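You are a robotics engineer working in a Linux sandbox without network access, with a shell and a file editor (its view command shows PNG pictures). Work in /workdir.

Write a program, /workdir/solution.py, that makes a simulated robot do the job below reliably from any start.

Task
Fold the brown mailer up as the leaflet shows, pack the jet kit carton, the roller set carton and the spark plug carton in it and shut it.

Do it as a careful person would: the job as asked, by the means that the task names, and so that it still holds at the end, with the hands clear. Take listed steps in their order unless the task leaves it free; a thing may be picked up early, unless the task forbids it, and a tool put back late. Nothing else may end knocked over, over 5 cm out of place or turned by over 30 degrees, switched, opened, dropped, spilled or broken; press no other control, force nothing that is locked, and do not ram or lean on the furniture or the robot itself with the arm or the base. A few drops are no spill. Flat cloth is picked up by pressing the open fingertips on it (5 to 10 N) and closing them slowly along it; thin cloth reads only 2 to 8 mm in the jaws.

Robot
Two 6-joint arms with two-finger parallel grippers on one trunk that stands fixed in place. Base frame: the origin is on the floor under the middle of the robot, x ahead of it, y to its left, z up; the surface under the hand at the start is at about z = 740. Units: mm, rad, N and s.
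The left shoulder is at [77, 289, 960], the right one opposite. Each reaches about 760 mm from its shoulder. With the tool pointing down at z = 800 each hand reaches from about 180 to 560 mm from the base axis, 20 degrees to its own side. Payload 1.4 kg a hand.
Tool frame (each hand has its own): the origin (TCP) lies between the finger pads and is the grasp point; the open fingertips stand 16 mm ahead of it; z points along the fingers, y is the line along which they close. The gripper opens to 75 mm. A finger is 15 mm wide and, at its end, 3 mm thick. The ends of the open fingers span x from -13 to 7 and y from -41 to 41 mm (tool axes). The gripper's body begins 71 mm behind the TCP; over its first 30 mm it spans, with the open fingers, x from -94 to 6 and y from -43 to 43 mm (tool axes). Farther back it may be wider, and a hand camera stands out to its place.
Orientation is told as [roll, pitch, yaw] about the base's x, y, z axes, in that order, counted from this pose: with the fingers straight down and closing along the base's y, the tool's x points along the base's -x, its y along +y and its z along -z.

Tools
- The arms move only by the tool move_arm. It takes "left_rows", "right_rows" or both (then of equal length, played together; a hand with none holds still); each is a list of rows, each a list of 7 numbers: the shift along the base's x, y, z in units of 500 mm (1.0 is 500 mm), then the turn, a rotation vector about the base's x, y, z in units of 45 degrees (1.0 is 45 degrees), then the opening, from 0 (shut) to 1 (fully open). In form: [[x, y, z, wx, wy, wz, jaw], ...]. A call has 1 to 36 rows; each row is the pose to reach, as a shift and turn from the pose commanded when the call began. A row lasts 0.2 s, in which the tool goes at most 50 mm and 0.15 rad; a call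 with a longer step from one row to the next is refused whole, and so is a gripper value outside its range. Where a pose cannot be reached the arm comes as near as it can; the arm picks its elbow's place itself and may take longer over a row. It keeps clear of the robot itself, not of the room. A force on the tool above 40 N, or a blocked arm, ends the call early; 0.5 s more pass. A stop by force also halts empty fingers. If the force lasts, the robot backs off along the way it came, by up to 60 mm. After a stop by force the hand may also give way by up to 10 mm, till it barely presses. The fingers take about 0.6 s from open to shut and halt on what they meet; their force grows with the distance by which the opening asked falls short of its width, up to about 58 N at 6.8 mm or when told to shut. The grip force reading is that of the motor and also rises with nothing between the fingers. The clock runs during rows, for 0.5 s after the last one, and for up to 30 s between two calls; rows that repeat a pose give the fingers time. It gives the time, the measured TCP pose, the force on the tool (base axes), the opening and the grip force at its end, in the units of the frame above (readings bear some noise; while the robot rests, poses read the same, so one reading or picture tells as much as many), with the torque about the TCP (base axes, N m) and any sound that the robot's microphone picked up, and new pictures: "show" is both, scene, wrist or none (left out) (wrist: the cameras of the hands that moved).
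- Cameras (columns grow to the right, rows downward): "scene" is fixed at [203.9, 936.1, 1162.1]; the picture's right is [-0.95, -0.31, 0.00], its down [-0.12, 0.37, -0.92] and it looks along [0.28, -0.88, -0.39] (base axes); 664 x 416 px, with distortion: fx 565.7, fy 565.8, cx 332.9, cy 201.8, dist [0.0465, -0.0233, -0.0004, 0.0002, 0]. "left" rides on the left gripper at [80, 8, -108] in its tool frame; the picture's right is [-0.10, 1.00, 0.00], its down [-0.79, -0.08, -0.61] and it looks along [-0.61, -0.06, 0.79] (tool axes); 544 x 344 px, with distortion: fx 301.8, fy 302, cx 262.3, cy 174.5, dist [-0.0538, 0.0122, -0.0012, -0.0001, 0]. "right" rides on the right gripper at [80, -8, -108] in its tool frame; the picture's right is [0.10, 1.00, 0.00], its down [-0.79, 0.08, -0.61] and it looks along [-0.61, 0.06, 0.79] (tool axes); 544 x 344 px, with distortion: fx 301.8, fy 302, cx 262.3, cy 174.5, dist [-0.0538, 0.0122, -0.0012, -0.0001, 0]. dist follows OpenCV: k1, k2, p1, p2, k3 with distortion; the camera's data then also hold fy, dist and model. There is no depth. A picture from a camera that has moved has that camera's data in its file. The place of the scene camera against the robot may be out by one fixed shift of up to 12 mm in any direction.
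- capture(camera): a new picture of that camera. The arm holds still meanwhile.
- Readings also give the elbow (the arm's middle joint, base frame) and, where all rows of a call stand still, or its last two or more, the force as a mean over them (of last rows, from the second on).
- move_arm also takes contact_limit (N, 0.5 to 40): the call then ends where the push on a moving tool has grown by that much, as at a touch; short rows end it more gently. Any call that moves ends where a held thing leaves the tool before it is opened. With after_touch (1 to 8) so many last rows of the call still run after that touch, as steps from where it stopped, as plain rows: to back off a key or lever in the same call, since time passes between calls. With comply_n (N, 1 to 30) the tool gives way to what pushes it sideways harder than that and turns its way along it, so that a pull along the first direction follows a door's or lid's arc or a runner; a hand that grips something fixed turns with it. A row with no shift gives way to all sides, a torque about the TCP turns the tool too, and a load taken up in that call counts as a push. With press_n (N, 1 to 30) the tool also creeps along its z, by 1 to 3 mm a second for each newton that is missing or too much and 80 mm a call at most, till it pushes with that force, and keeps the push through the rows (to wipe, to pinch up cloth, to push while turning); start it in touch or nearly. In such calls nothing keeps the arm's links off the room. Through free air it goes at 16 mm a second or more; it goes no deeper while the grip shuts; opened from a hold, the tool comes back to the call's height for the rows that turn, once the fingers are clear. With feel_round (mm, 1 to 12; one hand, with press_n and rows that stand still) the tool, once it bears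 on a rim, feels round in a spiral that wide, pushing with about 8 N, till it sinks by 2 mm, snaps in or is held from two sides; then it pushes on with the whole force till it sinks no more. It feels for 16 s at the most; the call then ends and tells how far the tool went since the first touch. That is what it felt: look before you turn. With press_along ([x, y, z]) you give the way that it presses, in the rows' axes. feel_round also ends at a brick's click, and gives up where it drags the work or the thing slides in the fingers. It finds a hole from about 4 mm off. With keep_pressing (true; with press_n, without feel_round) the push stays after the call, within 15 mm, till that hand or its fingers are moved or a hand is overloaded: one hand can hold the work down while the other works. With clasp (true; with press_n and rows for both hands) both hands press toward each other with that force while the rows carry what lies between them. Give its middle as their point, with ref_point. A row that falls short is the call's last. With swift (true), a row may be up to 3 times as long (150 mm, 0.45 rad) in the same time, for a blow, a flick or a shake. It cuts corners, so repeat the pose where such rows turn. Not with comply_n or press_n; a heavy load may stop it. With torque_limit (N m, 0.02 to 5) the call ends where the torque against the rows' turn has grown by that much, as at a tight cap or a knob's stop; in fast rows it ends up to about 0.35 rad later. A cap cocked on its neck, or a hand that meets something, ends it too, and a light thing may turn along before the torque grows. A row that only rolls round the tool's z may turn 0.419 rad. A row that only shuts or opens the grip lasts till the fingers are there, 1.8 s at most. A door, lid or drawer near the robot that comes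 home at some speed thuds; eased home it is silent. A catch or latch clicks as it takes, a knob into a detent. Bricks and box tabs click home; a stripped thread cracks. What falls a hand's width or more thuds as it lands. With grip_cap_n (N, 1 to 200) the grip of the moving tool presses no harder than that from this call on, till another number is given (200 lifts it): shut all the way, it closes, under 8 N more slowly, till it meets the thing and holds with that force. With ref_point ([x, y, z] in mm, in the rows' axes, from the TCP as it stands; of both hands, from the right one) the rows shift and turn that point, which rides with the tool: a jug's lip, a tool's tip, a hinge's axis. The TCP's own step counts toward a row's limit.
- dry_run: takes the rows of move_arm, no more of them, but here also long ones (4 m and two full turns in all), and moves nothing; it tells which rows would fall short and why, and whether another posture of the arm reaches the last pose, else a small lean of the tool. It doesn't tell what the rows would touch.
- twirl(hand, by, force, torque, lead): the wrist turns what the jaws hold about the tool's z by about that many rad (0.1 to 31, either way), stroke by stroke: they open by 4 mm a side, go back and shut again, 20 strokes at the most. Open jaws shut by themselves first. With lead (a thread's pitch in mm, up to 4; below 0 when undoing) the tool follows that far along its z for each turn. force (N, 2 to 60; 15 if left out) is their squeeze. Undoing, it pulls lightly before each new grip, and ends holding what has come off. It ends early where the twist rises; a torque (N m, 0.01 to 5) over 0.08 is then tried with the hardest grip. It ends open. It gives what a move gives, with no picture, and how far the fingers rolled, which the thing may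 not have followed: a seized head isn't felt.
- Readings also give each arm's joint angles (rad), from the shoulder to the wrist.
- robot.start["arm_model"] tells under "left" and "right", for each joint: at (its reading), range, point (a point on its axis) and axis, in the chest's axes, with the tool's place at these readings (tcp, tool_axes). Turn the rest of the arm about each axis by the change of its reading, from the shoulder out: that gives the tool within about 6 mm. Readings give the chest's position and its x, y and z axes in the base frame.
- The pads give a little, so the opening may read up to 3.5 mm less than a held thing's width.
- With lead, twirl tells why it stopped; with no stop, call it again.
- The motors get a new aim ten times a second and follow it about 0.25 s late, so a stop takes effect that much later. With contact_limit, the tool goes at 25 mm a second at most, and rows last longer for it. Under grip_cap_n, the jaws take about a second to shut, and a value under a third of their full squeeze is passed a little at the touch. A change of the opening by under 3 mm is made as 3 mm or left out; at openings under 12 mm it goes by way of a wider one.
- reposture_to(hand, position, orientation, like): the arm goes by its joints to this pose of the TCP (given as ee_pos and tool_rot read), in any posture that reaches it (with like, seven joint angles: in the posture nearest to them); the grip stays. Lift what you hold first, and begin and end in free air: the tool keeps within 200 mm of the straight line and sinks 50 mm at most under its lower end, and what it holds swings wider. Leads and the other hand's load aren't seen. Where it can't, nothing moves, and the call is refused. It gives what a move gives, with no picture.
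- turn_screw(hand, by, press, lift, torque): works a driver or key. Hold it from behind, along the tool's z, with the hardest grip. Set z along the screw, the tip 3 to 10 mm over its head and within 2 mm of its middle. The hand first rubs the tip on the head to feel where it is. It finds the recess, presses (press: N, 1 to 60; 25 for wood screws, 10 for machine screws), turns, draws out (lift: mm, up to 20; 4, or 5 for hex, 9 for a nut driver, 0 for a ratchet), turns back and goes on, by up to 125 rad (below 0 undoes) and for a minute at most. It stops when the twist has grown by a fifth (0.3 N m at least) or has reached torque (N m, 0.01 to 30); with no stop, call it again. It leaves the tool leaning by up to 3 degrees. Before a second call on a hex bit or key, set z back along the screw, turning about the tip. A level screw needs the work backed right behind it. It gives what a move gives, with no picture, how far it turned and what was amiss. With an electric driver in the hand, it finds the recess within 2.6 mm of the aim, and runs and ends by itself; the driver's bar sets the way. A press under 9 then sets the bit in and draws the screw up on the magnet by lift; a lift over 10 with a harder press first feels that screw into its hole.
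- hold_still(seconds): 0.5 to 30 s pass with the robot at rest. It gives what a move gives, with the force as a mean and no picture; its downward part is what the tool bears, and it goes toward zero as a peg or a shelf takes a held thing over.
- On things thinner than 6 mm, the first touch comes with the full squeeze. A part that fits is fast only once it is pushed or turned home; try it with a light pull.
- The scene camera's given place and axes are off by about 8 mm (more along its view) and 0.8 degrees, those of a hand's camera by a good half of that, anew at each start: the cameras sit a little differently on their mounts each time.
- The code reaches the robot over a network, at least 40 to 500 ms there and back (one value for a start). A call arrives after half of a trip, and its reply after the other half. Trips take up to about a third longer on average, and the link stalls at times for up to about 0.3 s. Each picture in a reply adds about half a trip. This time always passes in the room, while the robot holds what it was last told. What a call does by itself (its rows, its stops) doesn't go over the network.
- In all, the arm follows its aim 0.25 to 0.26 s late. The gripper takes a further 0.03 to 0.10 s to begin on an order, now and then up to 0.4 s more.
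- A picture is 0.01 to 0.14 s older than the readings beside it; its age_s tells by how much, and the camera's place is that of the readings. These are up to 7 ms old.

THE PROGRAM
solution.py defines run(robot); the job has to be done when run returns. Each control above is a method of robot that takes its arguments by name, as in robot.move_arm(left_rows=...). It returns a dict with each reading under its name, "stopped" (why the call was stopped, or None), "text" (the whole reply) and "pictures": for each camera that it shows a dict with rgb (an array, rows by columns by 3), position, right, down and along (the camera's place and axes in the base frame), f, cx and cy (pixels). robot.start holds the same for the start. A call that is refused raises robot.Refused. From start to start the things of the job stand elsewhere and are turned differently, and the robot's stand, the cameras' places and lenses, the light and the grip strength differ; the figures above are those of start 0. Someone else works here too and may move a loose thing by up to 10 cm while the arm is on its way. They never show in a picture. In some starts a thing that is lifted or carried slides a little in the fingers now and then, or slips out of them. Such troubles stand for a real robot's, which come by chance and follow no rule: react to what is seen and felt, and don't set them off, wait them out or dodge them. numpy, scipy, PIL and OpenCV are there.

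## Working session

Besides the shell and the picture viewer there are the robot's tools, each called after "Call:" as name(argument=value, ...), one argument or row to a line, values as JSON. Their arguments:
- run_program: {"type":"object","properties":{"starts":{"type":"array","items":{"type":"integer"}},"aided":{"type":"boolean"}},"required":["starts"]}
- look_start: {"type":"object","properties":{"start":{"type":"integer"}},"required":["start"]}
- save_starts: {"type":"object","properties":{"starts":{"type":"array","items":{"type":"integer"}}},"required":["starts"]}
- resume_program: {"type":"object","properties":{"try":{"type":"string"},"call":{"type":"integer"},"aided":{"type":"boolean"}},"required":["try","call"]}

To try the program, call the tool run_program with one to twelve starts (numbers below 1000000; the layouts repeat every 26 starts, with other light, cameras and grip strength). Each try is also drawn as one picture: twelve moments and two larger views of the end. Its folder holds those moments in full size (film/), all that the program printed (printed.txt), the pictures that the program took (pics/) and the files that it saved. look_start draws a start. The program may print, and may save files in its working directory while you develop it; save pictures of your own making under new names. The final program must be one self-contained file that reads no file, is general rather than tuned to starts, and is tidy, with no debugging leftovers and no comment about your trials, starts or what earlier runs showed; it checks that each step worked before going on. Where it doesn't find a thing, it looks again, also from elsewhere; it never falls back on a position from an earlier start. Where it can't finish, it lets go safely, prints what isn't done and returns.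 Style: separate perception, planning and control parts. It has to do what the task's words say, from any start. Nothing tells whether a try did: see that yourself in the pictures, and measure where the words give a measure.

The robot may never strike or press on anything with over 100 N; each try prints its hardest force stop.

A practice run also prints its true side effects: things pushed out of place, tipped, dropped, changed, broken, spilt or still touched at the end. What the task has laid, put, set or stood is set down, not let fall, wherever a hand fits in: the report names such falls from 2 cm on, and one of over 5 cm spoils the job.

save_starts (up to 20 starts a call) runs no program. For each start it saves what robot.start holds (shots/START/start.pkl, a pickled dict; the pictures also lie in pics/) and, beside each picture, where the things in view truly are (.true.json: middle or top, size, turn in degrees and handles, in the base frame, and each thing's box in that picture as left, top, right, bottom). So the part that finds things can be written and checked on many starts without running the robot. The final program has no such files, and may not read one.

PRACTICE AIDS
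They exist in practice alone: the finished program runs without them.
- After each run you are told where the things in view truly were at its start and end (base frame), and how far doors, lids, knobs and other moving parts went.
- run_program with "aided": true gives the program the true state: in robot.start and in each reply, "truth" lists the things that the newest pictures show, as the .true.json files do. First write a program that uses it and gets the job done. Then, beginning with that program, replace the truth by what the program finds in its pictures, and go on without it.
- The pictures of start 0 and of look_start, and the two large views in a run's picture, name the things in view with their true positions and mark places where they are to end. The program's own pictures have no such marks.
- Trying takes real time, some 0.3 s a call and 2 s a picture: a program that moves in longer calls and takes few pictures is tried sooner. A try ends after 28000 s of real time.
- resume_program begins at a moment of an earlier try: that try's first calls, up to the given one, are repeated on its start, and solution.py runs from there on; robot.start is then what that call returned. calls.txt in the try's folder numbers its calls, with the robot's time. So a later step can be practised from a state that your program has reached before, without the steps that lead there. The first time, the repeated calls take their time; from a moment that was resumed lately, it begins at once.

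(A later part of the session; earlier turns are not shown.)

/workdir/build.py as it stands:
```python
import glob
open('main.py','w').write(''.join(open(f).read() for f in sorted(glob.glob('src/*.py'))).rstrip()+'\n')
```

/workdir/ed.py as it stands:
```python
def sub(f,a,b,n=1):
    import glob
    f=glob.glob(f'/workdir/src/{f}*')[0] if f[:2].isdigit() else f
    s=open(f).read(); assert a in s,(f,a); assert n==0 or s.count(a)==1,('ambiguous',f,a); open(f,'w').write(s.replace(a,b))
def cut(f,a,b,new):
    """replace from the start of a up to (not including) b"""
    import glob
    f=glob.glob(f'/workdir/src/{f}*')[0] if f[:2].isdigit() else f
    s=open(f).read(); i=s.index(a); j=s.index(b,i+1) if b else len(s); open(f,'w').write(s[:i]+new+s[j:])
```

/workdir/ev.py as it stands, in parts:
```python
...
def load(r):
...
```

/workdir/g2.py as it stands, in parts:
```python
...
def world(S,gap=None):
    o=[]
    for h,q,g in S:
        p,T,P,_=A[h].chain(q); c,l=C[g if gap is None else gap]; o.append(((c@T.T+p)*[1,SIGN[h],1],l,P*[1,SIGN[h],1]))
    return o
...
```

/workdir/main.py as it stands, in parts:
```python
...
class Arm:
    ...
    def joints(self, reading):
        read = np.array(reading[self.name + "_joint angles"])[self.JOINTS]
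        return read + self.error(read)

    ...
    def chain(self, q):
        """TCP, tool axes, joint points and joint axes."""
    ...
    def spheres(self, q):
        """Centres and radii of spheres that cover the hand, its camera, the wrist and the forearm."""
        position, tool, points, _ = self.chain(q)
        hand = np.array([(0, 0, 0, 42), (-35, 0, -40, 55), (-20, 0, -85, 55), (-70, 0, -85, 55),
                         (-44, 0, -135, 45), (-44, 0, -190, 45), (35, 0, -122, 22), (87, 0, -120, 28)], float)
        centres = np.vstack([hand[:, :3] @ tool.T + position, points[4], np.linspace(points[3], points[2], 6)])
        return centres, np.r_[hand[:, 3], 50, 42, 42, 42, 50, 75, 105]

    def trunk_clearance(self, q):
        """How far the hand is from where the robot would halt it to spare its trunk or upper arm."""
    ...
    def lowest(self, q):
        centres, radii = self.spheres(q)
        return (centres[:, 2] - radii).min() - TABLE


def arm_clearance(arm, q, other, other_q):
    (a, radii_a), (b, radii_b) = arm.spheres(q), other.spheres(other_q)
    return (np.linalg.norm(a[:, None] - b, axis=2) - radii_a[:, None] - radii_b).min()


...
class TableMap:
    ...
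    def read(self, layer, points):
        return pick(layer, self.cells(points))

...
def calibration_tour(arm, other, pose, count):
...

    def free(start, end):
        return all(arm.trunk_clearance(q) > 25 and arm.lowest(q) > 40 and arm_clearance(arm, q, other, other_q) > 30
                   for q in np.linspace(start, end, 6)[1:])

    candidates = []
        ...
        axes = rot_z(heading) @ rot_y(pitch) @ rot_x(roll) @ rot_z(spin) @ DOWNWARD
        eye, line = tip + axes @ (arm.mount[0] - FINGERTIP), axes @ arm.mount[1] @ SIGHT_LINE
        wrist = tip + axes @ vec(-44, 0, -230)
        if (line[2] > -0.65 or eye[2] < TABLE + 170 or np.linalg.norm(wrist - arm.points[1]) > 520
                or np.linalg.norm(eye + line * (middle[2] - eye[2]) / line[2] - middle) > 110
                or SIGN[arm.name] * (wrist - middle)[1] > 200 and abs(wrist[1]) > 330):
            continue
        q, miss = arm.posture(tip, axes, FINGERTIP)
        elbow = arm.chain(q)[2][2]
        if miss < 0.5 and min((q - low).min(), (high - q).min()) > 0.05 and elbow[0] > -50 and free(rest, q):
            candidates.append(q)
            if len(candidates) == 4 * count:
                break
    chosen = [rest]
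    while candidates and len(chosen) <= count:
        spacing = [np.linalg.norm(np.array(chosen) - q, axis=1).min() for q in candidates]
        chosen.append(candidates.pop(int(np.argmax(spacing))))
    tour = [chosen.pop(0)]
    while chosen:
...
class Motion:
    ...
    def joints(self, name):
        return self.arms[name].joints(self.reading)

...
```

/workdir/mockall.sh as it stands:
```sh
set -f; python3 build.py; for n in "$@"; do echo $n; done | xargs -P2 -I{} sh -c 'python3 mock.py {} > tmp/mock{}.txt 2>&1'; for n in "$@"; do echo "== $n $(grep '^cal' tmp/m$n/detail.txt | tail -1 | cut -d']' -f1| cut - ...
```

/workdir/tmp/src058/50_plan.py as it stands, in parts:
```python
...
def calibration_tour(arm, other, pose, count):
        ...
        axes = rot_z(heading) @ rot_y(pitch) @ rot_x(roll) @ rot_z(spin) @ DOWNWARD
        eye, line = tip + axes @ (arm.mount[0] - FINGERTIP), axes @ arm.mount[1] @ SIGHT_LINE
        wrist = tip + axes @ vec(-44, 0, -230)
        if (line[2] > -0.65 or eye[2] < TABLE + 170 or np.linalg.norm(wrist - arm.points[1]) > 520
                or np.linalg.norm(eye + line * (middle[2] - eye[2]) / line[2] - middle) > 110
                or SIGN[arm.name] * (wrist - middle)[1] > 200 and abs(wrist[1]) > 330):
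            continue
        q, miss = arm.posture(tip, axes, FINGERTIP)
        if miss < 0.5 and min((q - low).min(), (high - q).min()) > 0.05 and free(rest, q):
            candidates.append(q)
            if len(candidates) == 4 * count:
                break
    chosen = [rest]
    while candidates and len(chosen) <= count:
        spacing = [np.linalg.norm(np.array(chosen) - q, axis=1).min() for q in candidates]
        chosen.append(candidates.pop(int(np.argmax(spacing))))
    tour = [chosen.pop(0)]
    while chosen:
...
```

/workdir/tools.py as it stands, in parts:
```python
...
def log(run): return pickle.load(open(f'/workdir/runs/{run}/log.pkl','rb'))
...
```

```bash
cd /workdir && cat > t34.py <<'E'
from tools import *
import harness as H, glob
from builtins import print
for run,calls in (('071_start234',(453,454)),('070_start334',(454,455)),('070_start265',(511,512)),('070_start270',(504,505)),('072_start326',(30,32,34)),('067_start201',(32,34,36))):
    S=pickle.load(open(f'runs/{run}/states.pkl','rb')); j=pickle.loads(S[-1]['job']); t=j.world.table; a=j.motion.arms['right']
    L=pickle.load(open(f'runs/{run}/log.pkl','rb')); print(run,t.ends.round(),t.inward.round(2))
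    for m in L['moves']:
        if m['call'] in calls:
            q=a.joints(m['r']); ce,r=a.spheres(q); k=8
            print(' ',m['call'],m['at'],'wrist',ce[8].round(),ce[9].round(),'elbow',ce[-1].round(),'low',(ce[k:,2]-r[k:]-740).min().round(),'room',(t.read(t.room,ce)-r)[k:].round())
E
python3 t34.py; sed -n 2284,2290p runs/070_start334/../../main.py | cut -c1-130 >/dev/null
```

```text
071_start234 [-583.  615.] [1.  0.1]
  453 crease_wing:2288 wrist [354. -70. 985.] [ 311. -102. 1048.] elbow [ 153. -222. 1201.] low 195.0 room [388. 410. 392. 369. 341. 297. 244.]
  454 crease_wing:2289 wrist [354. -70. 985.] [ 311. -102. 1049.] elbow [ 153. -222. 1201.] low 195.0 room [387. 411. 392. 369. 341. 297. 244.]
070_start334 [-635.  559.] [1. 0.]
  454 crease_wing:2287 wrist [343. -78. 980.] [ 300. -112. 1043.] elbow [ 147. -228. 1206.] low 190.0 room [297. 351. 384. 414. 404. 355. 302.]
  455 crease_wing:2288 wrist [343. -78. 981.] [ 299. -111. 1044.] elbow [ 147. -228. 1206.] low 191.0 room [297. 351. 384. 415. 404. 355. 302.]
070_start265 [-503.  691.] [ 0.8 -0.6]
  511 crease_wing:2287 wrist [ 384. -121.  984.] [ 338. -145. 1050.] elbow [ 163. -239. 1203.] low 194.0 room [364. 393. 410. 429. 439. 380. 314.]
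  512 crease_wing:2288 wrist [ 383. -120.  985.] [ 337. -145. 1051.] elbow [ 162. -240. 1204.] low 195.0 room [365. 394. 410. 430. 439. 380. 313.]
070_start270 [-428.  682.] [ 0.7 -0.7]
  504 crease_wing:2287 wrist [ 385. -179.  983.] [ 338. -196. 1050.] elbow [ 156. -263. 1209.] low 193.0 room [422. 446. 425. 392. 352. 294. 236.]
  505 crease_wing:2288 wrist [ 385. -179.  983.] [ 338. -196. 1050.] elbow [ 156. -263. 1209.] low 193.0 room [422. 446. 425. 392. 352. 294. 236.]
072_start326 [-515.  680.] [ 1. -0.]
  30 calibrate:1665 wrist [ 210.  -73. 1061.] [ 172. -127. 1112.] elbow [  45. -315. 1220.] low 271.0 room [402. 356. 317. 276. 230. 168. 100.]
  32 calibrate:1665 wrist [  95. -162. 1059.] [  76. -229. 1105.] elbow [  11. -470. 1135.] low 269.0 room [308. 249. 201. 153.  97.  24. -55.]
  34 calibrate:1665 wrist [ 356.  -54. 1017.] [ 315.  -86. 1083.] elbow [ 145. -225. 1206.] low 227.0 room [259. 308. 347. 341. 306. 253. 194.]Traceback (most recent call last):
  File "/workdir/t34.py", line 6, in <module>
    L=pickle.load(open(f'runs/{run}/log.pkl','rb')); print(run,t.ends.round(),t.inward.round(2))
                                                               ^^^^^^
AttributeError: 'TableMap' object has no attribute 'ends'
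```

```bash
cd /workdir && cat > tmp/e.py <<'E'
from ed import *
sub('50','''    def free(start, end):
        return all(arm.trunk_clearance(q) > 25 and arm.lowest(q) > 40 and arm_clearance(arm, q, other, other_q) > 30
                   for q in np.linspace(start, end, 6)[1:])
''','''    def safe(q):
        elbow = arm.chain(q)[2][2]
        return (elbow[0] > -50 and abs(elbow[1]) < 400 and arm.trunk_clearance(q) > 25 and arm.lowest(q) > 40
                and arm_clearance(arm, q, other, other_q) > 30)

    def free(start, end):
        return all(map(safe, np.linspace(start, end, 6)[1:]))
''')
sub('50','''        elbow = arm.chain(q)[2][2]
        if miss < 0.5 and min((q - low).min(), (high - q).min()) > 0.05 and elbow[0] > -50 and free(rest, q):
''','''        if miss < 0.5 and min((q - low).min(), (high - q).min()) > 0.05 and free(rest, q):
''')
E
PYTHONPATH=. python3 tmp/e.py && SKIP='crease_front_ear\|views_from' sh mockall.sh 14 19 5 23 && awk 'length>120' main.py | wc -l && python3 - <<'E'
import ast,re,collections
src=open('/workdir/main.py').read(); t=ast.parse(src)
names=collections.Counter(re.findall(r'[A-Za-z_]\w*',src))
for n in ast.walk(t):
    if isinstance(n,(ast.FunctionDef,ast.ClassDef)) and names[n.name]<2: print('unused',n.name)
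for n in t.body:
    if isinstance(n,ast.Assign):
        for x in ast.walk(n.targets[0]):
            if isinstance(x,ast.Name) and names[x.id]<2: print('unused',x.id)
    if isinstance(n,(ast.Import,ast.ImportFrom)):
        for a in n.names:
            if names[a.asname or a.name]<2: print('unused import',a.name)
top=[x.id for n in t.body if isinstance(n,ast.Assign) for x in ast.walk(n.targets[0]) if isinstance(x,ast.Name)]+[n.name for n in t.body if isinstance(n,(ast.FunctionDef,ast.ClassDef))]
print([k for k,v in collections.Counter(top).items() if v>1])
E
grep -n "open(\|pickle\|truth\|print(" main.py | cut -c1-140; sed -n 1,45p main.py
```

```text
== 14 [385.  26.  -0. g3 ALL DONE
== 19 [384.9  45.1   0.1 g3 ALL DONE
== 5 [389.7 -33.9   3.6 g5 ALL DONE crease_wing:2341 l ik -3 crease_wing:2344 l ik -3 crease_wing:2338 r ik -4
== 23 [384.5   0.1  -0.  g6 ALL DONE
0
[]
335:def footprint(pose):
414:    def footprint(self):
1172:    return [footprint(pose) for pose in np.linspace(start, end, 12)] + working_area(end) + working_area(roomy_pose(end))
1179:    carton_corners = np.vstack([carton.footprint() for carton in cartons])
1657:        footprints = [carton.footprint() for carton in self.world.cartons.values()]
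1658:        self.world.table = TableMap(views, self.colours, footprints + [footprint(self.world.mailer.pose)])
2192:        others = [other.footprint() for other in self.world.cartons.values() if other is not carton]
2212:            self.set_aside(name, [footprint(self.world.mailer.pose)])
2442:            if table.read(room, world.cartons[name].footprint()).min() < 12:
2560:                print(f"Trying again to {name}: {trouble}.")
2570:            print(f"Stopped: {trouble}.  Not done: {'; '.join(name for name, _ in steps[done:])}.")
2574:    print("The mailer is folded, packed and shut.")
"""Folds a flat mailer, packs three cartons into it and shuts it.

Parts: models (arms, hands, mailer, cartons), perception, planning, control, skills, and the job.
Units are mm, N and degrees; joint angles are in rad.  The mailer's frame has its origin on the table
under the middle of the base, u toward the lid, v to the left and z up.
"""
import copy
import re
from collections import namedtuple
from contextlib import contextmanager, suppress
from functools import partial
from itertools import product

import cv2
import numpy as np
from scipy.optimize import least_squares
from scipy.spatial import ConvexHull
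from scipy.spatial.distance import cdist
from scipy.spatial.transform import Rotation

cv2.setNumThreads(1)

TABLE = 740.0
HANDS = ("left", "right")
CAMERAS = (*HANDS, "scene")
SIGN = {"left": 1, "right": -1}
OTHER = {"left": "right", "right": "left"}
UP = np.array([0.0, 0.0, 1.0])
DOWNWARD = np.diag([-1.0, 1.0, -1.0])
FULL_GAP = 75.0
FINGERTIP = np.array([0.0, 0.0, 16.0])


class Trouble(Exception):
    """A step did not work."""


class Stuck(Trouble):
    """Trying the step again would not help."""


# ======================================================================================================
# Geometry
# ======================================================================================================
```

```bash
cd /workdir && cp main.py solution.py && cp main.py tmp/v2.py && df -h . | tail -1
```

```text
/dev/vda        252G   13G   69G  16% /
```

Call:
run_program(
  starts=[365,367,370,371,372,375,376,379,381,382,383,384],
)

```text
start 365: the program ran to its end; ended at 1085 s after 515 calls; force stops 0; side effects: none; picture: runs/073_start365/film.png
truly, at the start (base frame, mm): brown mailer middle [381.0, 19.0, 741.0], turned -68.0 degrees; jet kit carton middle [373.0, 427.0, 748.0], turned 38.0 degrees; brown mailer inside top [385.0, 20.0, 743.0], turned -68.0 degrees; roller set carton middle [454.0, -273.0, 749.0], turned -180.0 degrees; spark plug carton middle [317.0, -219.0, 750.0], turned -152.0 degrees; brown mailer right front ear middle [340.0, -136.0, 741.0], turned to -0.0 degrees (shut 90.0, open 0.0); brown mailer left outer wall middle [329.0, 149.0, 741.0], turned to 0.0 degrees (shut 90.0, open 0.0); brown mailer left wall top middle [314.0, 186.0, 741.0], turned to 0.0 degrees (shut 90.0, open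 0.0); brown mailer left back ear middle [423.0, 173.0, 741.0], turned to 0.0 degrees (shut 90.0, open 0.0); brown mailer left inner wall middle [299.0, 222.0, 741.0], turned to 0.0 degrees (shut 90.0, open 0.0); brown mailer front wall middle [291.0, -18.0, 741.0], turned to 0.0 degrees (shut 90.0, open 0.0); brown mailer right outer wall middle [434.0, -111.0, 741.0], turned to 0.0 degrees (shut 90.0, open 0.0); brown mailer left front ear middle [244.0, 101.0, 741.0], turned to -0.0 degrees (shut 90.0, open 0.0); brown mailer right wall top middle [449.0, -148.0, 741.0], turned to 0.0 degrees (shut 90.0, open 0.0); brown mailer right inner wall middle [464.0, -184.0, 741.0], turned to 0.0 degrees (shut 90.0, open 0.0); brown mailer left lid wing middle [517.0, 203.0, 741.0], turned to 0.0 degrees (shut 90.0, open 0.0)
truly, at the end (base frame, mm): brown mailer right wall top middle [377.0, -103.0, 815.0], turned to 80.9 degrees (shut 90.0, open 0.0); brown mailer left wall top middle [376.0, 97.0, 815.0], turned to 81.1 degrees (shut 90.0, open 0.0); brown mailer right outer wall middle [377.0, -107.0, 778.0], turned to 89.7 degrees (shut 90.0, open 0.0); brown mailer left front ear middle [341.0, 97.0, 777.0], turned to 89.6 degrees (shut 90.0, open 0.0); brown mailer right inner wall middle [377.0, -99.0, 780.0], turned to 98.5 degrees (shut 90.0, open 0.0); brown mailer left outer wall middle [376.0, 100.0, 778.0], turned to 89.7 degrees (shut 90.0, open 0.0); brown mailer right lid wing middle [379.0, -91.0, 785.0], turned to 97.6 degrees (shut 90.0, open 0.0); brown mailer left inner wall middle [376.0, 93.0, 780.0], turned to 98.3 degrees (shut 90.0, open 0.0); brown mailer left lid wing middle [377.0, 85.0, 785.0], turned to 98.4 degrees (shut 90.0, open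 0.0); brown mailer lid middle [377.0, -3.0, 812.0], turned to 91.5 degrees (shut 90.0, open 0.0); brown mailer front wall middle [315.0, -4.0, 778.0], turned to 89.3 degrees (shut 90.0, open 0.0); brown mailer tuck flap middle [318.0, -4.0, 777.0], turned to 88.2 degrees (shut 90.0, open 0.0); brown mailer back wall middle [438.0, -3.0, 778.0], turned to 90.7 degrees (shut 90.0, open 0.0)
truly, parts that move: brown mailer right front ear turns from 90 (shut) to 0 (open) degrees: -0 at the start, -29.9 to 149.2 on the way, 89.6 at the end; brown mailer left outer wall turns from 90 (shut) to 0 (open) degrees: 0 at the start, 0 to 90.4 on the way, 89.7 at the end; brown mailer left wall top turns from 90 (shut) to 0 (open) degrees: 0 at the start, 0 to 99.7 on the way, 81.1 at the end; brown mailer left back ear turns from 90 (shut) to 0 (open) degrees: 0 at the start, 0 to 162.6 on the way, 89.6 at the end; brown mailer left inner wall turns from 90 (shut) to 0 (open) degrees: 0 at the start, 0 to 108.3 on the way, 98.3 at the end; brown mailer front wall turns from 90 (shut) to 0 (open) degrees: 0 at the start, 0 to 147.7 on the way, 89.3 at the end; brown mailer right outer wall turns from 90 (shut) to 0 (open) degrees: 0 at the start, 0 to 90.4 on the way, 89.7 at the end; brown mailer left front ear turns from 90 (shut) to 0 (open) degrees: -0 at the start, -29.9 to 149.9 on the way, 89.6 at the end
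The mailer is folded, packed and shut.

start 367: the program ran to its end; ended at 1000 s after 500 calls; force stops 0; side effects: none; picture: runs/073_start367/film.png
truly, at the start (base frame, mm): brown mailer middle [340.0, -64.0, 741.0], turned -94.0 degrees; jet kit carton middle [442.0, 251.0, 748.0], turned 175.0 degrees; brown mailer inside top [344.0, -65.0, 743.0], turned -94.0 degrees; roller set carton middle [390.0, -433.0, 749.0], turned 145.0 degrees; spark plug carton middle [246.0, -427.0, 750.0], turned -69.0 degrees; brown mailer left front ear middle [252.0, 69.0, 741.0], turned to -0.0 degrees (shut 90.0, open 0.0); brown mailer right inner wall middle [327.0, -283.0, 741.0], turned to 0.0 degrees (shut 90.0, open 0.0); brown mailer right wall top middle [329.0, -244.0, 741.0], turned to 0.0 degrees (shut 90.0, open 0.0); brown mailer left outer wall middle [349.0, 75.0, 741.0], turned to 0.0 degrees (shut 90.0, open 0.0); brown mailer front wall middle [243.0, -58.0, 741.0], turned to 0.0 degrees (shut 90.0, open 0.0); brown mailer left wall top middle [351.0, 115.0, 741.0], turned to 0.0 degrees (shut 90.0, open 0.0); brown mailer right outer wall middle [331.0, -204.0, 741.0], turned to 0.0 degrees (shut 90.0, open 0.0); brown mailer left inner wall middle [354.0, 154.0, 741.0], turned to 0.0 degrees (shut 90.0, open 0.0); brown mailer right back ear middle [429.0, -198.0, 741.0], turned to 0.0 degrees (shut 90.0, open 0.0); brown mailer right front ear middle [236.0, -186.0, 741.0], turned to -0.0 degrees (shut 90.0, open 0.0); brown mailer left back ear middle [445.0, 57.0, 741.0], turned to 0.0 degrees (shut 90.0, open 0.0)
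truly, at the end (base frame, mm): brown mailer middle [375.0, -1.0, 741.0], turned -90.0 degrees; jet kit carton middle [378.0, 52.0, 751.0], turned 178.0 degrees; brown mailer inside top [379.0, -1.0, 743.0], turned -90.0 degrees; roller set carton middle [374.0, -53.0, 752.0], turned -179.0 degrees; spark plug carton middle [246.0, -427.0, 750.0], turned -69.0 degrees; brown mailer left lid wing middle [439.0, 119.0, 875.0], turned to -0.0 degrees (shut 90.0, open 0.0); brown mailer left wall top middle [375.0, 100.0, 815.0], turned to 80.6 degrees (shut 90.0, open 0.0); brown mailer left front ear middle [341.0, 100.0, 777.0], turned to 89.6 degrees (shut 90.0, open 0.0); brown mailer left outer wall middle [375.0, 103.0, 778.0], turned to 89.7 degrees (shut 90.0, open 0.0); brown mailer left inner wall middle [375.0, 96.0, 780.0], turned to 98.7 degrees (shut 90.0, open 0.0); brown mailer tuck flap middle [439.0, -1.0, 967.0], turned to 0.1 degrees (shut 90.0, open 0.0); brown mailer right lid wing middle [437.0, -120.0, 875.0], turned to -0.0 degrees (shut 90.0, open 0.0); brown mailer lid middle [438.0, -1.0, 874.0], turned to -0.2 degrees (shut 90.0, open 0.0); brown mailer right wall top middle [374.0, -101.0, 815.0], turned to 81.0 degrees (shut 90.0, open 0.0); brown mailer right outer wall middle [374.0, -104.0, 778.0], turned to 89.7 degrees (shut 90.0, open 0.0); brown mailer right inner wall middle [374.0, -97.0, 780.0], turned to 98.4 degrees (shut 90.0, open 0.0)
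truly, parts that move: brown mailer left front ear turns from 90 (shut) to 0 (open) degrees: -0 at the start, -29.7 to 149.2 on the way, 89.6 at the end; brown mailer right inner wall turns from 90 (shut) to 0 (open) degrees: 0 at the start, 0 to 110.7 on the way, 98.4 at the end; brown mailer right wall top turns from 90 (shut) to 0 (open) degrees: 0 at the start, 0 to 99.2 on the way, 81 at the end; brown mailer left outer wall turns from 90 (shut) to 0 (open) degrees: 0 at the start, 0 to 90.3 on the way, 89.7 at the end; brown mailer front wall turns from 90 (shut) to 0 (open) degrees: 0 at the start, 0 to 147.6 on the way, 89.6 at the end; brown mailer left wall top turns from 90 (shut) to 0 (open) degrees: 0 at the start, 0 to 99.5 on the way, 80.6 at the end; brown mailer right outer wall turns from 90 (shut) to 0 (open) degrees: 0 at the start, 0 to 90.4 on the way, 89.7 at the end; brown mailer left inner wall turns from 90 (shut) to 0 (open) degrees: 0 at the start, 0 to 111.4 on the way, 98.7 at the end
Trying again to pack the roller set carton: stopped in row 6 (right hand): the held thing left the tool; the commanded pose is now the measured one.
Trying again to pack the roller set carton: the roller set carton has moved.
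Trying again to pack the spark plug carton: the hand missed the spark plug carton.
Trying again to pack the spark plug carton: the spark plug carton has moved.
Trying again to pack the spark plug carton: the spark plug carton has moved.
Trying again to pack the spark plug carton: the spark plug carton has moved.
Trying again to pack the spark plug carton: the spark plug carton has moved.
Stopped: the spark plug carton has moved.  Not done: pack the spark plug carton; fold the tuck; fold the left wing; fold the right wing; crease the lid; shut the lid.

start 370: the program ran to its end; ended at 1155 s after 499 calls; force stops 0; side effects: none; picture: runs/073_start370/film.png
truly, at the start (base frame, mm): brown mailer middle [373.0, 85.0, 741.0], turned -98.0 degrees; jet kit carton middle [424.0, 412.0, 748.0], turned 46.0 degrees; brown mailer inside top [377.0, 85.0, 743.0], turned -98.0 degrees; roller set carton middle [499.0, -298.0, 749.0], turned 95.0 degrees; spark plug carton middle [353.0, -313.0, 750.0], turned 102.0 degrees; brown mailer front wall middle [276.0, 98.0, 741.0], turned to 0.0 degrees (shut 90.0, open 0.0); brown mailer right inner wall middle [344.0, -132.0, 741.0], turned to 0.0 degrees (shut 90.0, open 0.0); brown mailer right wall top middle [349.0, -93.0, 741.0], turned to 0.0 degrees (shut 90.0, open 0.0); brown mailer right outer wall middle [355.0, -53.0, 741.0], turned to 0.0 degrees (shut 90.0, open 0.0); brown mailer left front ear middle [295.0, 225.0, 741.0], turned to -0.0 degrees (shut 90.0, open 0.0); brown mailer right front ear middle [260.0, -28.0, 741.0], turned to -0.0 degrees (shut 90.0, open 0.0); brown mailer left outer wall middle [392.0, 224.0, 741.0], turned to 0.0 degrees (shut 90.0, open 0.0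); brown mailer back wall middle [471.0, 72.0, 741.0], turned to -0.0 degrees (shut 90.0, open 0.0); brown mailer right back ear middle [452.0, -54.0, 741.0], turned to 0.0 degrees (shut 90.0, open 0.0); brown mailer left wall top middle [397.0, 264.0, 741.0], turned to 0.0 degrees (shut 90.0, open 0.0); brown mailer left back ear middle [486.0, 199.0, 741.0], turned to 0.0 degrees (shut 90.0, open 0.0)
truly, at the end (base frame, mm): brown mailer left wall top middle [364.0, 100.0, 815.0], turned to 81.5 degrees (shut 90.0, open 0.0); brown mailer right wall top middle [370.0, -100.0, 815.0], turned to 83.3 degrees (shut 90.0, open 0.0); brown mailer left front ear middle [330.0, 99.0, 777.0], turned to 89.6 degrees (shut 90.0, open 0.0); brown mailer left outer wall middle [364.0, 103.0, 778.0], turned to 89.7 degrees (shut 90.0, open 0.0); brown mailer right outer wall middle [370.0, -104.0, 778.0], turned to 89.7 degrees (shut 90.0, open 0.0); brown mailer left inner wall middle [364.0, 96.0, 780.0], turned to 97.9 degrees (shut 90.0, open 0.0); brown mailer right inner wall middle [370.0, -97.0, 779.0], turned to 96.1 degrees (shut 90.0, open 0.0); brown mailer left lid wing middle [366.0, 88.0, 785.0], turned to 98.2 degrees (shut 90.0, open 0.0); brown mailer right lid wing middle [371.0, -88.0, 785.0], turned to 98.8 degrees (shut 90.0, open 0.0); brown mailer lid middle [368.0, 0.0, 812.0], turned to 91.2 degrees (shut 90.0, open 0.0); brown mailer front wall middle [305.0, -2.0, 778.0], turned to 89.3 degrees (shut 90.0, open 0.0); brown mailer tuck flap middle [308.0, -2.0, 777.0], turned to 88.5 degrees (shut 90.0, open 0.0); brown mailer back wall middle [428.0, 1.0, 778.0], turned to 91.0 degrees (shut 90.0, open 0.0)
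truly, parts that move: brown mailer front wall turns from 90 (shut) to 0 (open) degrees: 0 at the start, 0 to 147.1 on the way, 89.3 at the end; brown mailer right inner wall turns from 90 (shut) to 0 (open) degrees: 0 at the start, 0 to 110.9 on the way, 96.1 at the end; brown mailer right wall top turns from 90 (shut) to 0 (open) degrees: 0 at the start, 0 to 99.2 on the way, 83.3 at the end; brown mailer right outer wall turns from 90 (shut) to 0 (open) degrees: 0 at the start, 0 to 90.4 on the way, 89.7 at the end; brown mailer left front ear turns from 90 (shut) to 0 (open) degrees: -0 at the start, -27.9 to 147.4 on the way, 89.6 at the end; brown mailer right front ear turns from 90 (shut) to 0 (open) degrees: -0 at the start, -27.9 to 156 on the way, 89.6 at the end; brown mailer left outer wall turns from 90 (shut) to 0 (open) degrees: 0 at the start, 0 to 90.3 on the way, 89.7 at the end; brown mailer back wall turns from 90 (shut) to 0 (open) degrees: -0 at the start, -0 to 91.1 on the way, 91 at the end
Trying again to pack the spark plug carton: the spark plug carton has moved.
The mailer is folded, packed and shut.

start 371: the program ran to its end; ended at 1020 s after 492 calls; force stops 0; side effects: none; picture: runs/073_start371/film.png
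truly, at the start (base frame, mm): brown mailer middle [397.0, 48.0, 741.0], turned -114.0 degrees; jet kit carton middle [420.0, 351.0, 748.0], turned 20.0 degrees; brown mailer inside top [401.0, 46.0, 743.0], turned -114.0 degrees; roller set carton middle [538.0, -277.0, 749.0], turned -152.0 degrees; spark plug carton middle [484.0, -396.0, 750.0], turned -176.0 degrees; brown mailer right inner wall middle [307.0, -152.0, 741.0], turned to 0.0 degrees (shut 90.0, open 0.0); brown mailer right wall top middle [323.0, -117.0, 741.0], turned to 0.0 degrees (shut 90.0, open 0.0); brown mailer right outer wall middle [340.0, -80.0, 741.0], turned to 0.0 degrees (shut 90.0, open 0.0); brown mailer right back ear middle [433.0, -109.0, 741.0], turned to 0.0 degrees (shut 90.0, open 0.0); brown mailer front wall middle [308.0, 88.0, 741.0], turned to 0.0 degrees (shut 90.0, open 0.0); brown mailer left front ear middle [361.0, 204.0, 741.0], turned to -0.0 degrees (shut 90.0, open 0.0); brown mailer right front ear middle [257.0, -29.0, 741.0], turned to -0.0 degrees (shut 90.0, open 0.0); brown mailer right lid wing middle [526.0, -141.0, 741.0], turned to 0.0 degrees (shut 90.0, open 0.0); brown mailer left outer wall middle [455.0, 175.0, 741.0], turned to 0.0 degrees (shut 90.0, open 0.0); brown mailer left wall top middle [471.0, 212.0, 741.0], turned to 0.0 degrees (shut 90.0, open 0.0); brown mailer back wall middle [487.0, 7.0, 741.0], turned to -0.0 degrees (shut 90.0, open 0.0)
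truly, at the end (base frame, mm): brown mailer right wall top middle [371.0, -102.0, 815.0], turned to 81.2 degrees (shut 90.0, open 0.0); brown mailer left wall top middle [373.0, 98.0, 815.0], turned to 81.2 degrees (shut 90.0, open 0.0); brown mailer left front ear middle [339.0, 99.0, 777.0], turned to 89.6 degrees (shut 90.0, open 0.0); brown mailer right outer wall middle [371.0, -105.0, 778.0], turned to 89.7 degrees (shut 90.0, open 0.0); brown mailer left outer wall middle [373.0, 102.0, 778.0], turned to 89.7 degrees (shut 90.0, open 0.0); brown mailer right inner wall middle [371.0, -98.0, 780.0], turned to 98.2 degrees (shut 90.0, open 0.0); brown mailer right lid wing middle [372.0, -90.0, 785.0], turned to 97.4 degrees (shut 90.0, open 0.0); brown mailer left inner wall middle [373.0, 95.0, 780.0], turned to 98.1 degrees (shut 90.0, open 0.0); brown mailer left lid wing middle [374.0, 86.0, 785.0], turned to 98.0 degrees (shut 90.0, open 0.0); brown mailer lid middle [372.0, -2.0, 812.0], turned to 91.2 degrees (shut 90.0, open 0.0); brown mailer front wall middle [310.0, -1.0, 778.0], turned to 89.3 degrees (shut 90.0, open 0.0); brown mailer tuck flap middle [313.0, -1.0, 777.0], turned to 88.5 degrees (shut 90.0, open 0.0); brown mailer back wall middle [433.0, -2.0, 778.0], turned to 91.0 degrees (shut 90.0, open 0.0)
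truly, parts that move: brown mailer right inner wall turns from 90 (shut) to 0 (open) degrees: 0 at the start, 0 to 109.6 on the way, 98.2 at the end; brown mailer right wall top turns from 90 (shut) to 0 (open) degrees: 0 at the start, 0 to 99.4 on the way, 81.2 at the end; brown mailer right outer wall turns from 90 (shut) to 0 (open) degrees: 0 at the start, 0 to 90.4 on the way, 89.7 at the end; brown mailer right back ear turns from 90 (shut) to 0 (open) degrees: 0 at the start, -0.9 to 161.3 on the way, 89.6 at the end; brown mailer front wall turns from 90 (shut) to 0 (open) degrees: 0 at the start, 0 to 147.1 on the way, 89.3 at the end; brown mailer left front ear turns from 90 (shut) to 0 (open) degrees: -0 at the start, -27.9 to 150.4 on the way, 89.6 at the end; brown mailer right front ear turns from 90 (shut) to 0 (open) degrees: -0 at the start, -27.9 to 149.6 on the way, 89.6 at the end; brown mailer right lid wing turns from 90 (shut) to 0 (open) degrees: 0 at the start, 0 to 165 on the way, 97.4 at the end
The mailer is folded, packed and shut.

start 372: the program ran to its end; ended at 1075 s after 499 calls; force stops 0; side effects: none; picture: runs/073_start372/film.png
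truly, at the start (base frame, mm): brown mailer middle [392.0, -59.0, 741.0], turned -117.0 degrees; jet kit carton middle [432.0, 313.0, 748.0], turned -168.0 degrees; brown mailer inside top [395.0, -61.0, 743.0], turned -117.0 degrees; roller set carton middle [492.0, -377.0, 749.0], turned -78.0 degrees; spark plug carton middle [314.0, -368.0, 750.0], turned -36.0 degrees; brown mailer front wall middle [304.0, -15.0, 741.0], turned to 0.0 degrees (shut 90.0, open 0.0); brown mailer left front ear middle [363.0, 99.0, 741.0], turned to -0.0 degrees (shut 90.0, open 0.0); brown mailer right inner wall middle [292.0, -254.0, 741.0], turned to 0.0 degrees (shut 90.0, open 0.0); brown mailer right wall top middle [310.0, -219.0, 741.0], turned to 0.0 degrees (shut 90.0, open 0.0); brown mailer right outer wall middle [328.0, -184.0, 741.0], turned to 0.0 degrees (shut 90.0, open 0.0); brown mailer right front ear middle [248.0, -129.0, 741.0], turned to -0.0 degrees (shut 90.0, open 0.0); brown mailer right back ear middle [420.0, -217.0, 741.0], turned to 0.0 degrees (shut 90.0, open 0.0); brown mailer left outer wall middle [455.0, 66.0, 741.0], turned to 0.0 degrees (shut 90.0, open 0.0); brown mailer left wall top middle [473.0, 101.0, 741.0], turned to 0.0 degrees (shut 90.0, open 0.0); brown mailer left inner wall middle [491.0, 136.0, 741.0], turned to 0.0 degrees (shut 90.0, open 0.0); brown mailer right lid wing middle [511.0, -253.0, 741.0], turned to 0.0 degrees (shut 90.0, open 0.0)
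truly, at the end (base frame, mm): brown mailer right wall top middle [369.0, -103.0, 815.0], turned to 81.2 degrees (shut 90.0, open 0.0); brown mailer left wall top middle [370.0, 98.0, 815.0], turned to 81.3 degrees (shut 90.0, open 0.0); brown mailer left front ear middle [336.0, 98.0, 777.0], turned to 89.6 degrees (shut 90.0, open 0.0); brown mailer right outer wall middle [369.0, -106.0, 778.0], turned to 89.7 degrees (shut 90.0, open 0.0); brown mailer left outer wall middle [370.0, 101.0, 778.0], turned to 89.7 degrees (shut 90.0, open 0.0); brown mailer right inner wall middle [369.0, -99.0, 780.0], turned to 98.2 degrees (shut 90.0, open 0.0); brown mailer left inner wall middle [370.0, 94.0, 780.0], turned to 98.1 degrees (shut 90.0, open 0.0); brown mailer right lid wing middle [370.0, -90.0, 785.0], turned to 98.7 degrees (shut 90.0, open 0.0); brown mailer left lid wing middle [371.0, 86.0, 785.0], turned to 98.4 degrees (shut 90.0, open 0.0); brown mailer lid middle [370.0, -2.0, 812.0], turned to 91.2 degrees (shut 90.0, open 0.0); brown mailer front wall middle [308.0, -2.0, 778.0], turned to 89.3 degrees (shut 90.0, open 0.0); brown mailer tuck flap middle [311.0, -2.0, 777.0], turned to 88.5 degrees (shut 90.0, open 0.0); brown mailer back wall middle [430.0, -3.0, 778.0], turned to 91.0 degrees (shut 90.0, open 0.0)
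truly, parts that move: brown mailer front wall turns from 90 (shut) to 0 (open) degrees: 0 at the start, 0 to 147 on the way, 89.3 at the end; brown mailer left front ear turns from 90 (shut) to 0 (open) degrees: -0 at the start, -27.9 to 149.1 on the way, 89.6 at the end; brown mailer right inner wall turns from 90 (shut) to 0 (open) degrees: 0 at the start, 0 to 109.1 on the way, 98.2 at the end; brown mailer right wall top turns from 90 (shut) to 0 (open) degrees: 0 at the start, 0 to 99.3 on the way, 81.2 at the end; brown mailer right outer wall turns from 90 (shut) to 0 (open) degrees: 0 at the start, 0 to 90.3 on the way, 89.7 at the end; brown mailer right front ear turns from 90 (shut) to 0 (open) degrees: -0 at the start, -27.9 to 150.4 on the way, 89.6 at the end; brown mailer right back ear turns from 90 (shut) to 0 (open) degrees: 0 at the start, 0 to 161.7 on the way, 89.6 at the end; brown mailer left outer wall turns from 90 (shut) to 0 (open) degrees: 0 at the start, 0 to 90.3 on the way, 89.7 at the end
The mailer is folded, packed and shut.

start 375: the program ran to its end; ended at 1215 s after 552 calls; force stops 0; side effects: none; picture: runs/073_start375/film.png
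truly, at the start (base frame, mm): brown mailer middle [351.0, 20.0, 741.0], turned -118.0 degrees; jet kit carton middle [415.0, 333.0, 748.0], turned 96.0 degrees; brown mailer inside top [354.0, 18.0, 743.0], turned -118.0 degrees; roller set carton middle [379.0, -321.0, 749.0], turned -178.0 degrees; brown mailer right wall top middle [265.0, -138.0, 741.0], turned to 0.0 degrees (shut 90.0, open 0.0); brown mailer right inner wall middle [246.0, -172.0, 741.0], turned to 0.0 degrees (shut 90.0, open 0.0); brown mailer right outer wall middle [284.0, -103.0, 741.0], turned to 0.0 degrees (shut 90.0, open 0.0); brown mailer right back ear middle [375.0, -138.0, 741.0], turned to 0.0 degrees (shut 90.0, open 0.0); brown mailer right front ear middle [205.0, -46.0, 741.0], turned to -0.0 degrees (shut 90.0, open 0.0); brown mailer right lid wing middle [465.0, -177.0, 741.0], turned to 0.0 degrees (shut 90.0, open 0.0); brown mailer back wall middle [437.0, -26.0, 741.0], turned to -0.0 degrees (shut 90.0, open 0.0); brown mailer front wall middle [265.0, 67.0, 741.0], turned to 0.0 degrees (shut 90.0, open 0.0); brown mailer left inner wall middle [455.0, 213.0, 741.0], turned to 0.0 degrees (shut 90.0, open 0.0); brown mailer lid middle [522.0, -72.0, 741.0], turned to -0.0 degrees (shut 90.0, open 0.0); brown mailer left front ear middle [326.0, 179.0, 741.0], turned to -0.0 degrees (shut 90.0, open 0.0); brown mailer left wall top middle [436.0, 179.0, 741.0], turned to 0.0 degrees (shut 90.0, open 0.0)
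truly, at the end (base frame, mm): brown mailer right wall top middle [361.0, -103.0, 815.0], turned to 81.7 degrees (shut 90.0, open 0.0); brown mailer left wall top middle [363.0, 97.0, 815.0], turned to 80.5 degrees (shut 90.0, open 0.0); brown mailer right outer wall middle [361.0, -106.0, 778.0], turned to 89.7 degrees (shut 90.0, open 0.0); brown mailer left front ear middle [329.0, 97.0, 777.0], turned to 89.6 degrees (shut 90.0, open 0.0); brown mailer right inner wall middle [362.0, -99.0, 780.0], turned to 97.6 degrees (shut 90.0, open 0.0); brown mailer left outer wall middle [363.0, 101.0, 778.0], turned to 89.7 degrees (shut 90.0, open 0.0); brown mailer right lid wing middle [363.0, -90.0, 785.0], turned to 100.1 degrees (shut 90.0, open 0.0); brown mailer left inner wall middle [363.0, 93.0, 780.0], turned to 98.9 degrees (shut 90.0, open 0.0); brown mailer left lid wing middle [364.0, 85.0, 785.0], turned to 99.3 degrees (shut 90.0, open 0.0); brown mailer lid middle [363.0, -3.0, 812.0], turned to 91.3 degrees (shut 90.0, open 0.0); brown mailer front wall middle [300.0, -2.0, 778.0], turned to 89.3 degrees (shut 90.0, open 0.0); brown mailer tuck flap middle [303.0, -2.0, 777.0], turned to 88.3 degrees (shut 90.0, open 0.0); brown mailer back wall middle [423.0, -3.0, 778.0], turned to 90.9 degrees (shut 90.0, open 0.0)
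truly, parts that move: brown mailer right wall top turns from 90 (shut) to 0 (open) degrees: 0 at the start, 0 to 99.3 on the way, 81.7 at the end; brown mailer right inner wall turns from 90 (shut) to 0 (open) degrees: 0 at the start, 0 to 109.9 on the way, 97.6 at the end; brown mailer right outer wall turns from 90 (shut) to 0 (open) degrees: 0 at the start, 0 to 90.3 on the way, 89.7 at the end; brown mailer right back ear turns from 90 (shut) to 0 (open) degrees: 0 at the start, 0 to 164.2 on the way, 89.6 at the end; brown mailer right front ear turns from 90 (shut) to 0 (open) degrees: -0 at the start, -27.9 to 148.7 on the way, 89.6 at the end; brown mailer right lid wing turns from 90 (shut) to 0 (open) degrees: 0 at the start, 0 to 169.4 on the way, 100.1 at the end; brown mailer back wall turns from 90 (shut) to 0 (open) degrees: -0 at the start, -0 to 91.1 on the way, 90.9 at the end; brown mailer front wall turns from 90 (shut) to 0 (open) degrees: 0 at the start, 0 to 147.1 on the way, 89.3 at the end
Trying again to bring the blank within reach: the hand missed the jet kit carton.
Trying again to bring the blank within reach: the jet kit carton has moved.
The mailer is folded, packed and shut.

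start 376: the program ran to its end; ended at 1019 s after 504 calls; force stops 0; side effects: none; picture: runs/073_start376/film.png
truly, at the start (base frame, mm): brown mailer middle [419.0, 26.0, 741.0], turned -118.0 degrees; jet kit carton middle [389.0, 355.0, 748.0], turned 180.0 degrees; brown mailer inside top [423.0, 24.0, 743.0], turned -118.0 degrees; roller set carton middle [485.0, -378.0, 749.0], turned 172.0 degrees; spark plug carton middle [313.0, -344.0, 750.0], turned -139.0 degrees; brown mailer front wall middle [333.0, 72.0, 741.0], turned to 0.0 degrees (shut 90.0, open 0.0); brown mailer right inner wall middle [315.0, -167.0, 741.0], turned to 0.0 degrees (shut 90.0, open 0.0); brown mailer right wall top middle [334.0, -133.0, 741.0], turned to 0.0 degrees (shut 90.0, open 0.0); brown mailer left front ear middle [395.0, 184.0, 741.0], turned to -0.0 degrees (shut 90.0, open 0.0); brown mailer right outer wall middle [353.0, -98.0, 741.0], turned to 0.0 degrees (shut 90.0, open 0.0); brown mailer right front ear middle [274.0, -41.0, 741.0], turned to -0.0 degrees (shut 90.0, open 0.0); brown mailer left outer wall middle [486.0, 149.0, 741.0], turned to 0.0 degrees (shut 90.0, open 0.0); brown mailer right back ear middle [444.0, -133.0, 741.0], turned to 0.0 degrees (shut 90.0, open 0.0); brown mailer left wall top middle [505.0, 184.0, 741.0], turned to 0.0 degrees (shut 90.0, open 0.0); brown mailer left inner wall middle [523.0, 218.0, 741.0], turned to 0.0 degrees (shut 90.0, open 0.0); brown mailer back wall middle [506.0, -21.0, 741.0], turned to -0.0 degrees (shut 90.0, open 0.0)
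truly, at the end (base frame, mm): brown mailer left wall top middle [374.0, 100.0, 815.0], turned to 81.2 degrees (shut 90.0, open 0.0); brown mailer right wall top middle [377.0, -100.0, 815.0], turned to 82.1 degrees (shut 90.0, open 0.0); brown mailer left front ear middle [340.0, 100.0, 777.0], turned to 89.6 degrees (shut 90.0, open 0.0); brown mailer left outer wall middle [374.0, 104.0, 778.0], turned to 89.7 degrees (shut 90.0, open 0.0); brown mailer right outer wall middle [377.0, -103.0, 778.0], turned to 89.7 degrees (shut 90.0, open 0.0); brown mailer left inner wall middle [374.0, 97.0, 780.0], turned to 98.1 degrees (shut 90.0, open 0.0); brown mailer right inner wall middle [377.0, -96.0, 779.0], turned to 97.3 degrees (shut 90.0, open 0.0); brown mailer left lid wing middle [376.0, 88.0, 785.0], turned to 98.6 degrees (shut 90.0, open 0.0); brown mailer right lid wing middle [378.0, -87.0, 785.0], turned to 99.1 degrees (shut 90.0, open 0.0); brown mailer lid middle [376.0, 0.0, 812.0], turned to 91.3 degrees (shut 90.0, open 0.0); brown mailer front wall middle [314.0, 0.0, 778.0], turned to 89.3 degrees (shut 90.0, open 0.0); brown mailer tuck flap middle [317.0, 0.0, 777.0], turned to 88.4 degrees (shut 90.0, open 0.0); brown mailer back wall middle [436.0, 1.0, 778.0], turned to 90.9 degrees (shut 90.0, open 0.0)
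truly, parts that move: brown mailer front wall turns from 90 (shut) to 0 (open) degrees: 0 at the start, 0 to 147.1 on the way, 89.3 at the end; brown mailer right inner wall turns from 90 (shut) to 0 (open) degrees: 0 at the start, 0 to 109.7 on the way, 97.3 at the end; brown mailer right wall top turns from 90 (shut) to 0 (open) degrees: 0 at the start, 0 to 99.3 on the way, 82.1 at the end; brown mailer left front ear turns from 90 (shut) to 0 (open) degrees: -0 at the start, -27.9 to 150.1 on the way, 89.6 at the end; brown mailer right outer wall turns from 90 (shut) to 0 (open) degrees: 0 at the start, 0 to 90.4 on the way, 89.7 at the end; brown mailer right front ear turns from 90 (shut) to 0 (open) degrees: -0 at the start, -27.9 to 151 on the way, 89.6 at the end; brown mailer left outer wall turns from 90 (shut) to 0 (open) degrees: 0 at the start, 0 to 90.3 on the way, 89.7 at the end; brown mailer right back ear turns from 90 (shut) to 0 (open) degrees: 0 at the start, -0.2 to 162 on the way, 89.6 at the end
The mailer is folded, packed and shut.

start 379: the program ran to its end; ended at 1007 s after 492 calls; force stops 0; side effects: none; picture: runs/073_start379/film.png
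truly, at the start (base frame, mm): brown mailer middle [430.0, -14.0, 741.0], turned -89.0 degrees; jet kit carton middle [418.0, 330.0, 748.0], turned -118.0 degrees; brown mailer inside top [434.0, -14.0, 743.0], turned -89.0 degrees; roller set carton middle [512.0, -343.0, 749.0], turned 130.0 degrees; spark plug carton middle [349.0, -416.0, 750.0], turned -13.0 degrees; brown mailer left front ear middle [331.0, 112.0, 741.0], turned to -0.0 degrees (shut 90.0, open 0.0); brown mailer left outer wall middle [428.0, 126.0, 741.0], turned to 0.0 degrees (shut 90.0, open 0.0); brown mailer front wall middle [332.0, -16.0, 741.0], turned to 0.0 degrees (shut 90.0, open 0.0); brown mailer left wall top middle [427.0, 165.0, 741.0], turned to 0.0 degrees (shut 90.0, open 0.0); brown mailer left inner wall middle [426.0, 205.0, 741.0], turned to 0.0 degrees (shut 90.0, open 0.0); brown mailer left back ear middle [524.0, 115.0, 741.0], turned to 0.0 degrees (shut 90.0, open 0.0); brown mailer back wall middle [528.0, -13.0, 741.0], turned to -0.0 degrees (shut 90.0, open 0.0); brown mailer right front ear middle [336.0, -144.0, 741.0], turned to -0.0 degrees (shut 90.0, open 0.0); brown mailer right outer wall middle [432.0, -154.0, 741.0], turned to 0.0 degrees (shut 90.0, open 0.0); brown mailer left lid wing middle [622.0, 108.0, 741.0], turned to 0.0 degrees (shut 90.0, open 0.0); brown mailer right wall top middle [433.0, -194.0, 741.0], turned to 0.0 degrees (shut 90.0, open 0.0)
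truly, at the end (base frame, mm): brown mailer right wall top middle [372.0, -104.0, 815.0], turned to 82.2 degrees (shut 90.0, open 0.0); brown mailer left wall top middle [369.0, 96.0, 815.0], turned to 81.1 degrees (shut 90.0, open 0.0); brown mailer right outer wall middle [372.0, -107.0, 778.0], turned to 89.7 degrees (shut 90.0, open 0.0); brown mailer left front ear middle [334.0, 96.0, 777.0], turned to 89.8 degrees (shut 90.0, open 0.0); brown mailer left outer wall middle [369.0, 100.0, 778.0], turned to 89.7 degrees (shut 90.0, open 0.0); brown mailer right inner wall middle [371.0, -100.0, 779.0], turned to 97.2 degrees (shut 90.0, open 0.0); brown mailer right lid wing middle [373.0, -92.0, 785.0], turned to 98.6 degrees (shut 90.0, open 0.0); brown mailer left inner wall middle [369.0, 93.0, 780.0], turned to 98.3 degrees (shut 90.0, open 0.0); brown mailer left lid wing middle [370.0, 85.0, 785.0], turned to 97.8 degrees (shut 90.0, open 0.0); brown mailer lid middle [371.0, -4.0, 812.0], turned to 91.3 degrees (shut 90.0, open 0.0); brown mailer front wall middle [308.0, -5.0, 778.0], turned to 89.3 degrees (shut 90.0, open 0.0); brown mailer tuck flap middle [311.0, -5.0, 777.0], turned to 88.3 degrees (shut 90.0, open 0.0); brown mailer back wall middle [431.0, -3.0, 778.0], turned to 90.8 degrees (shut 90.0, open 0.0)
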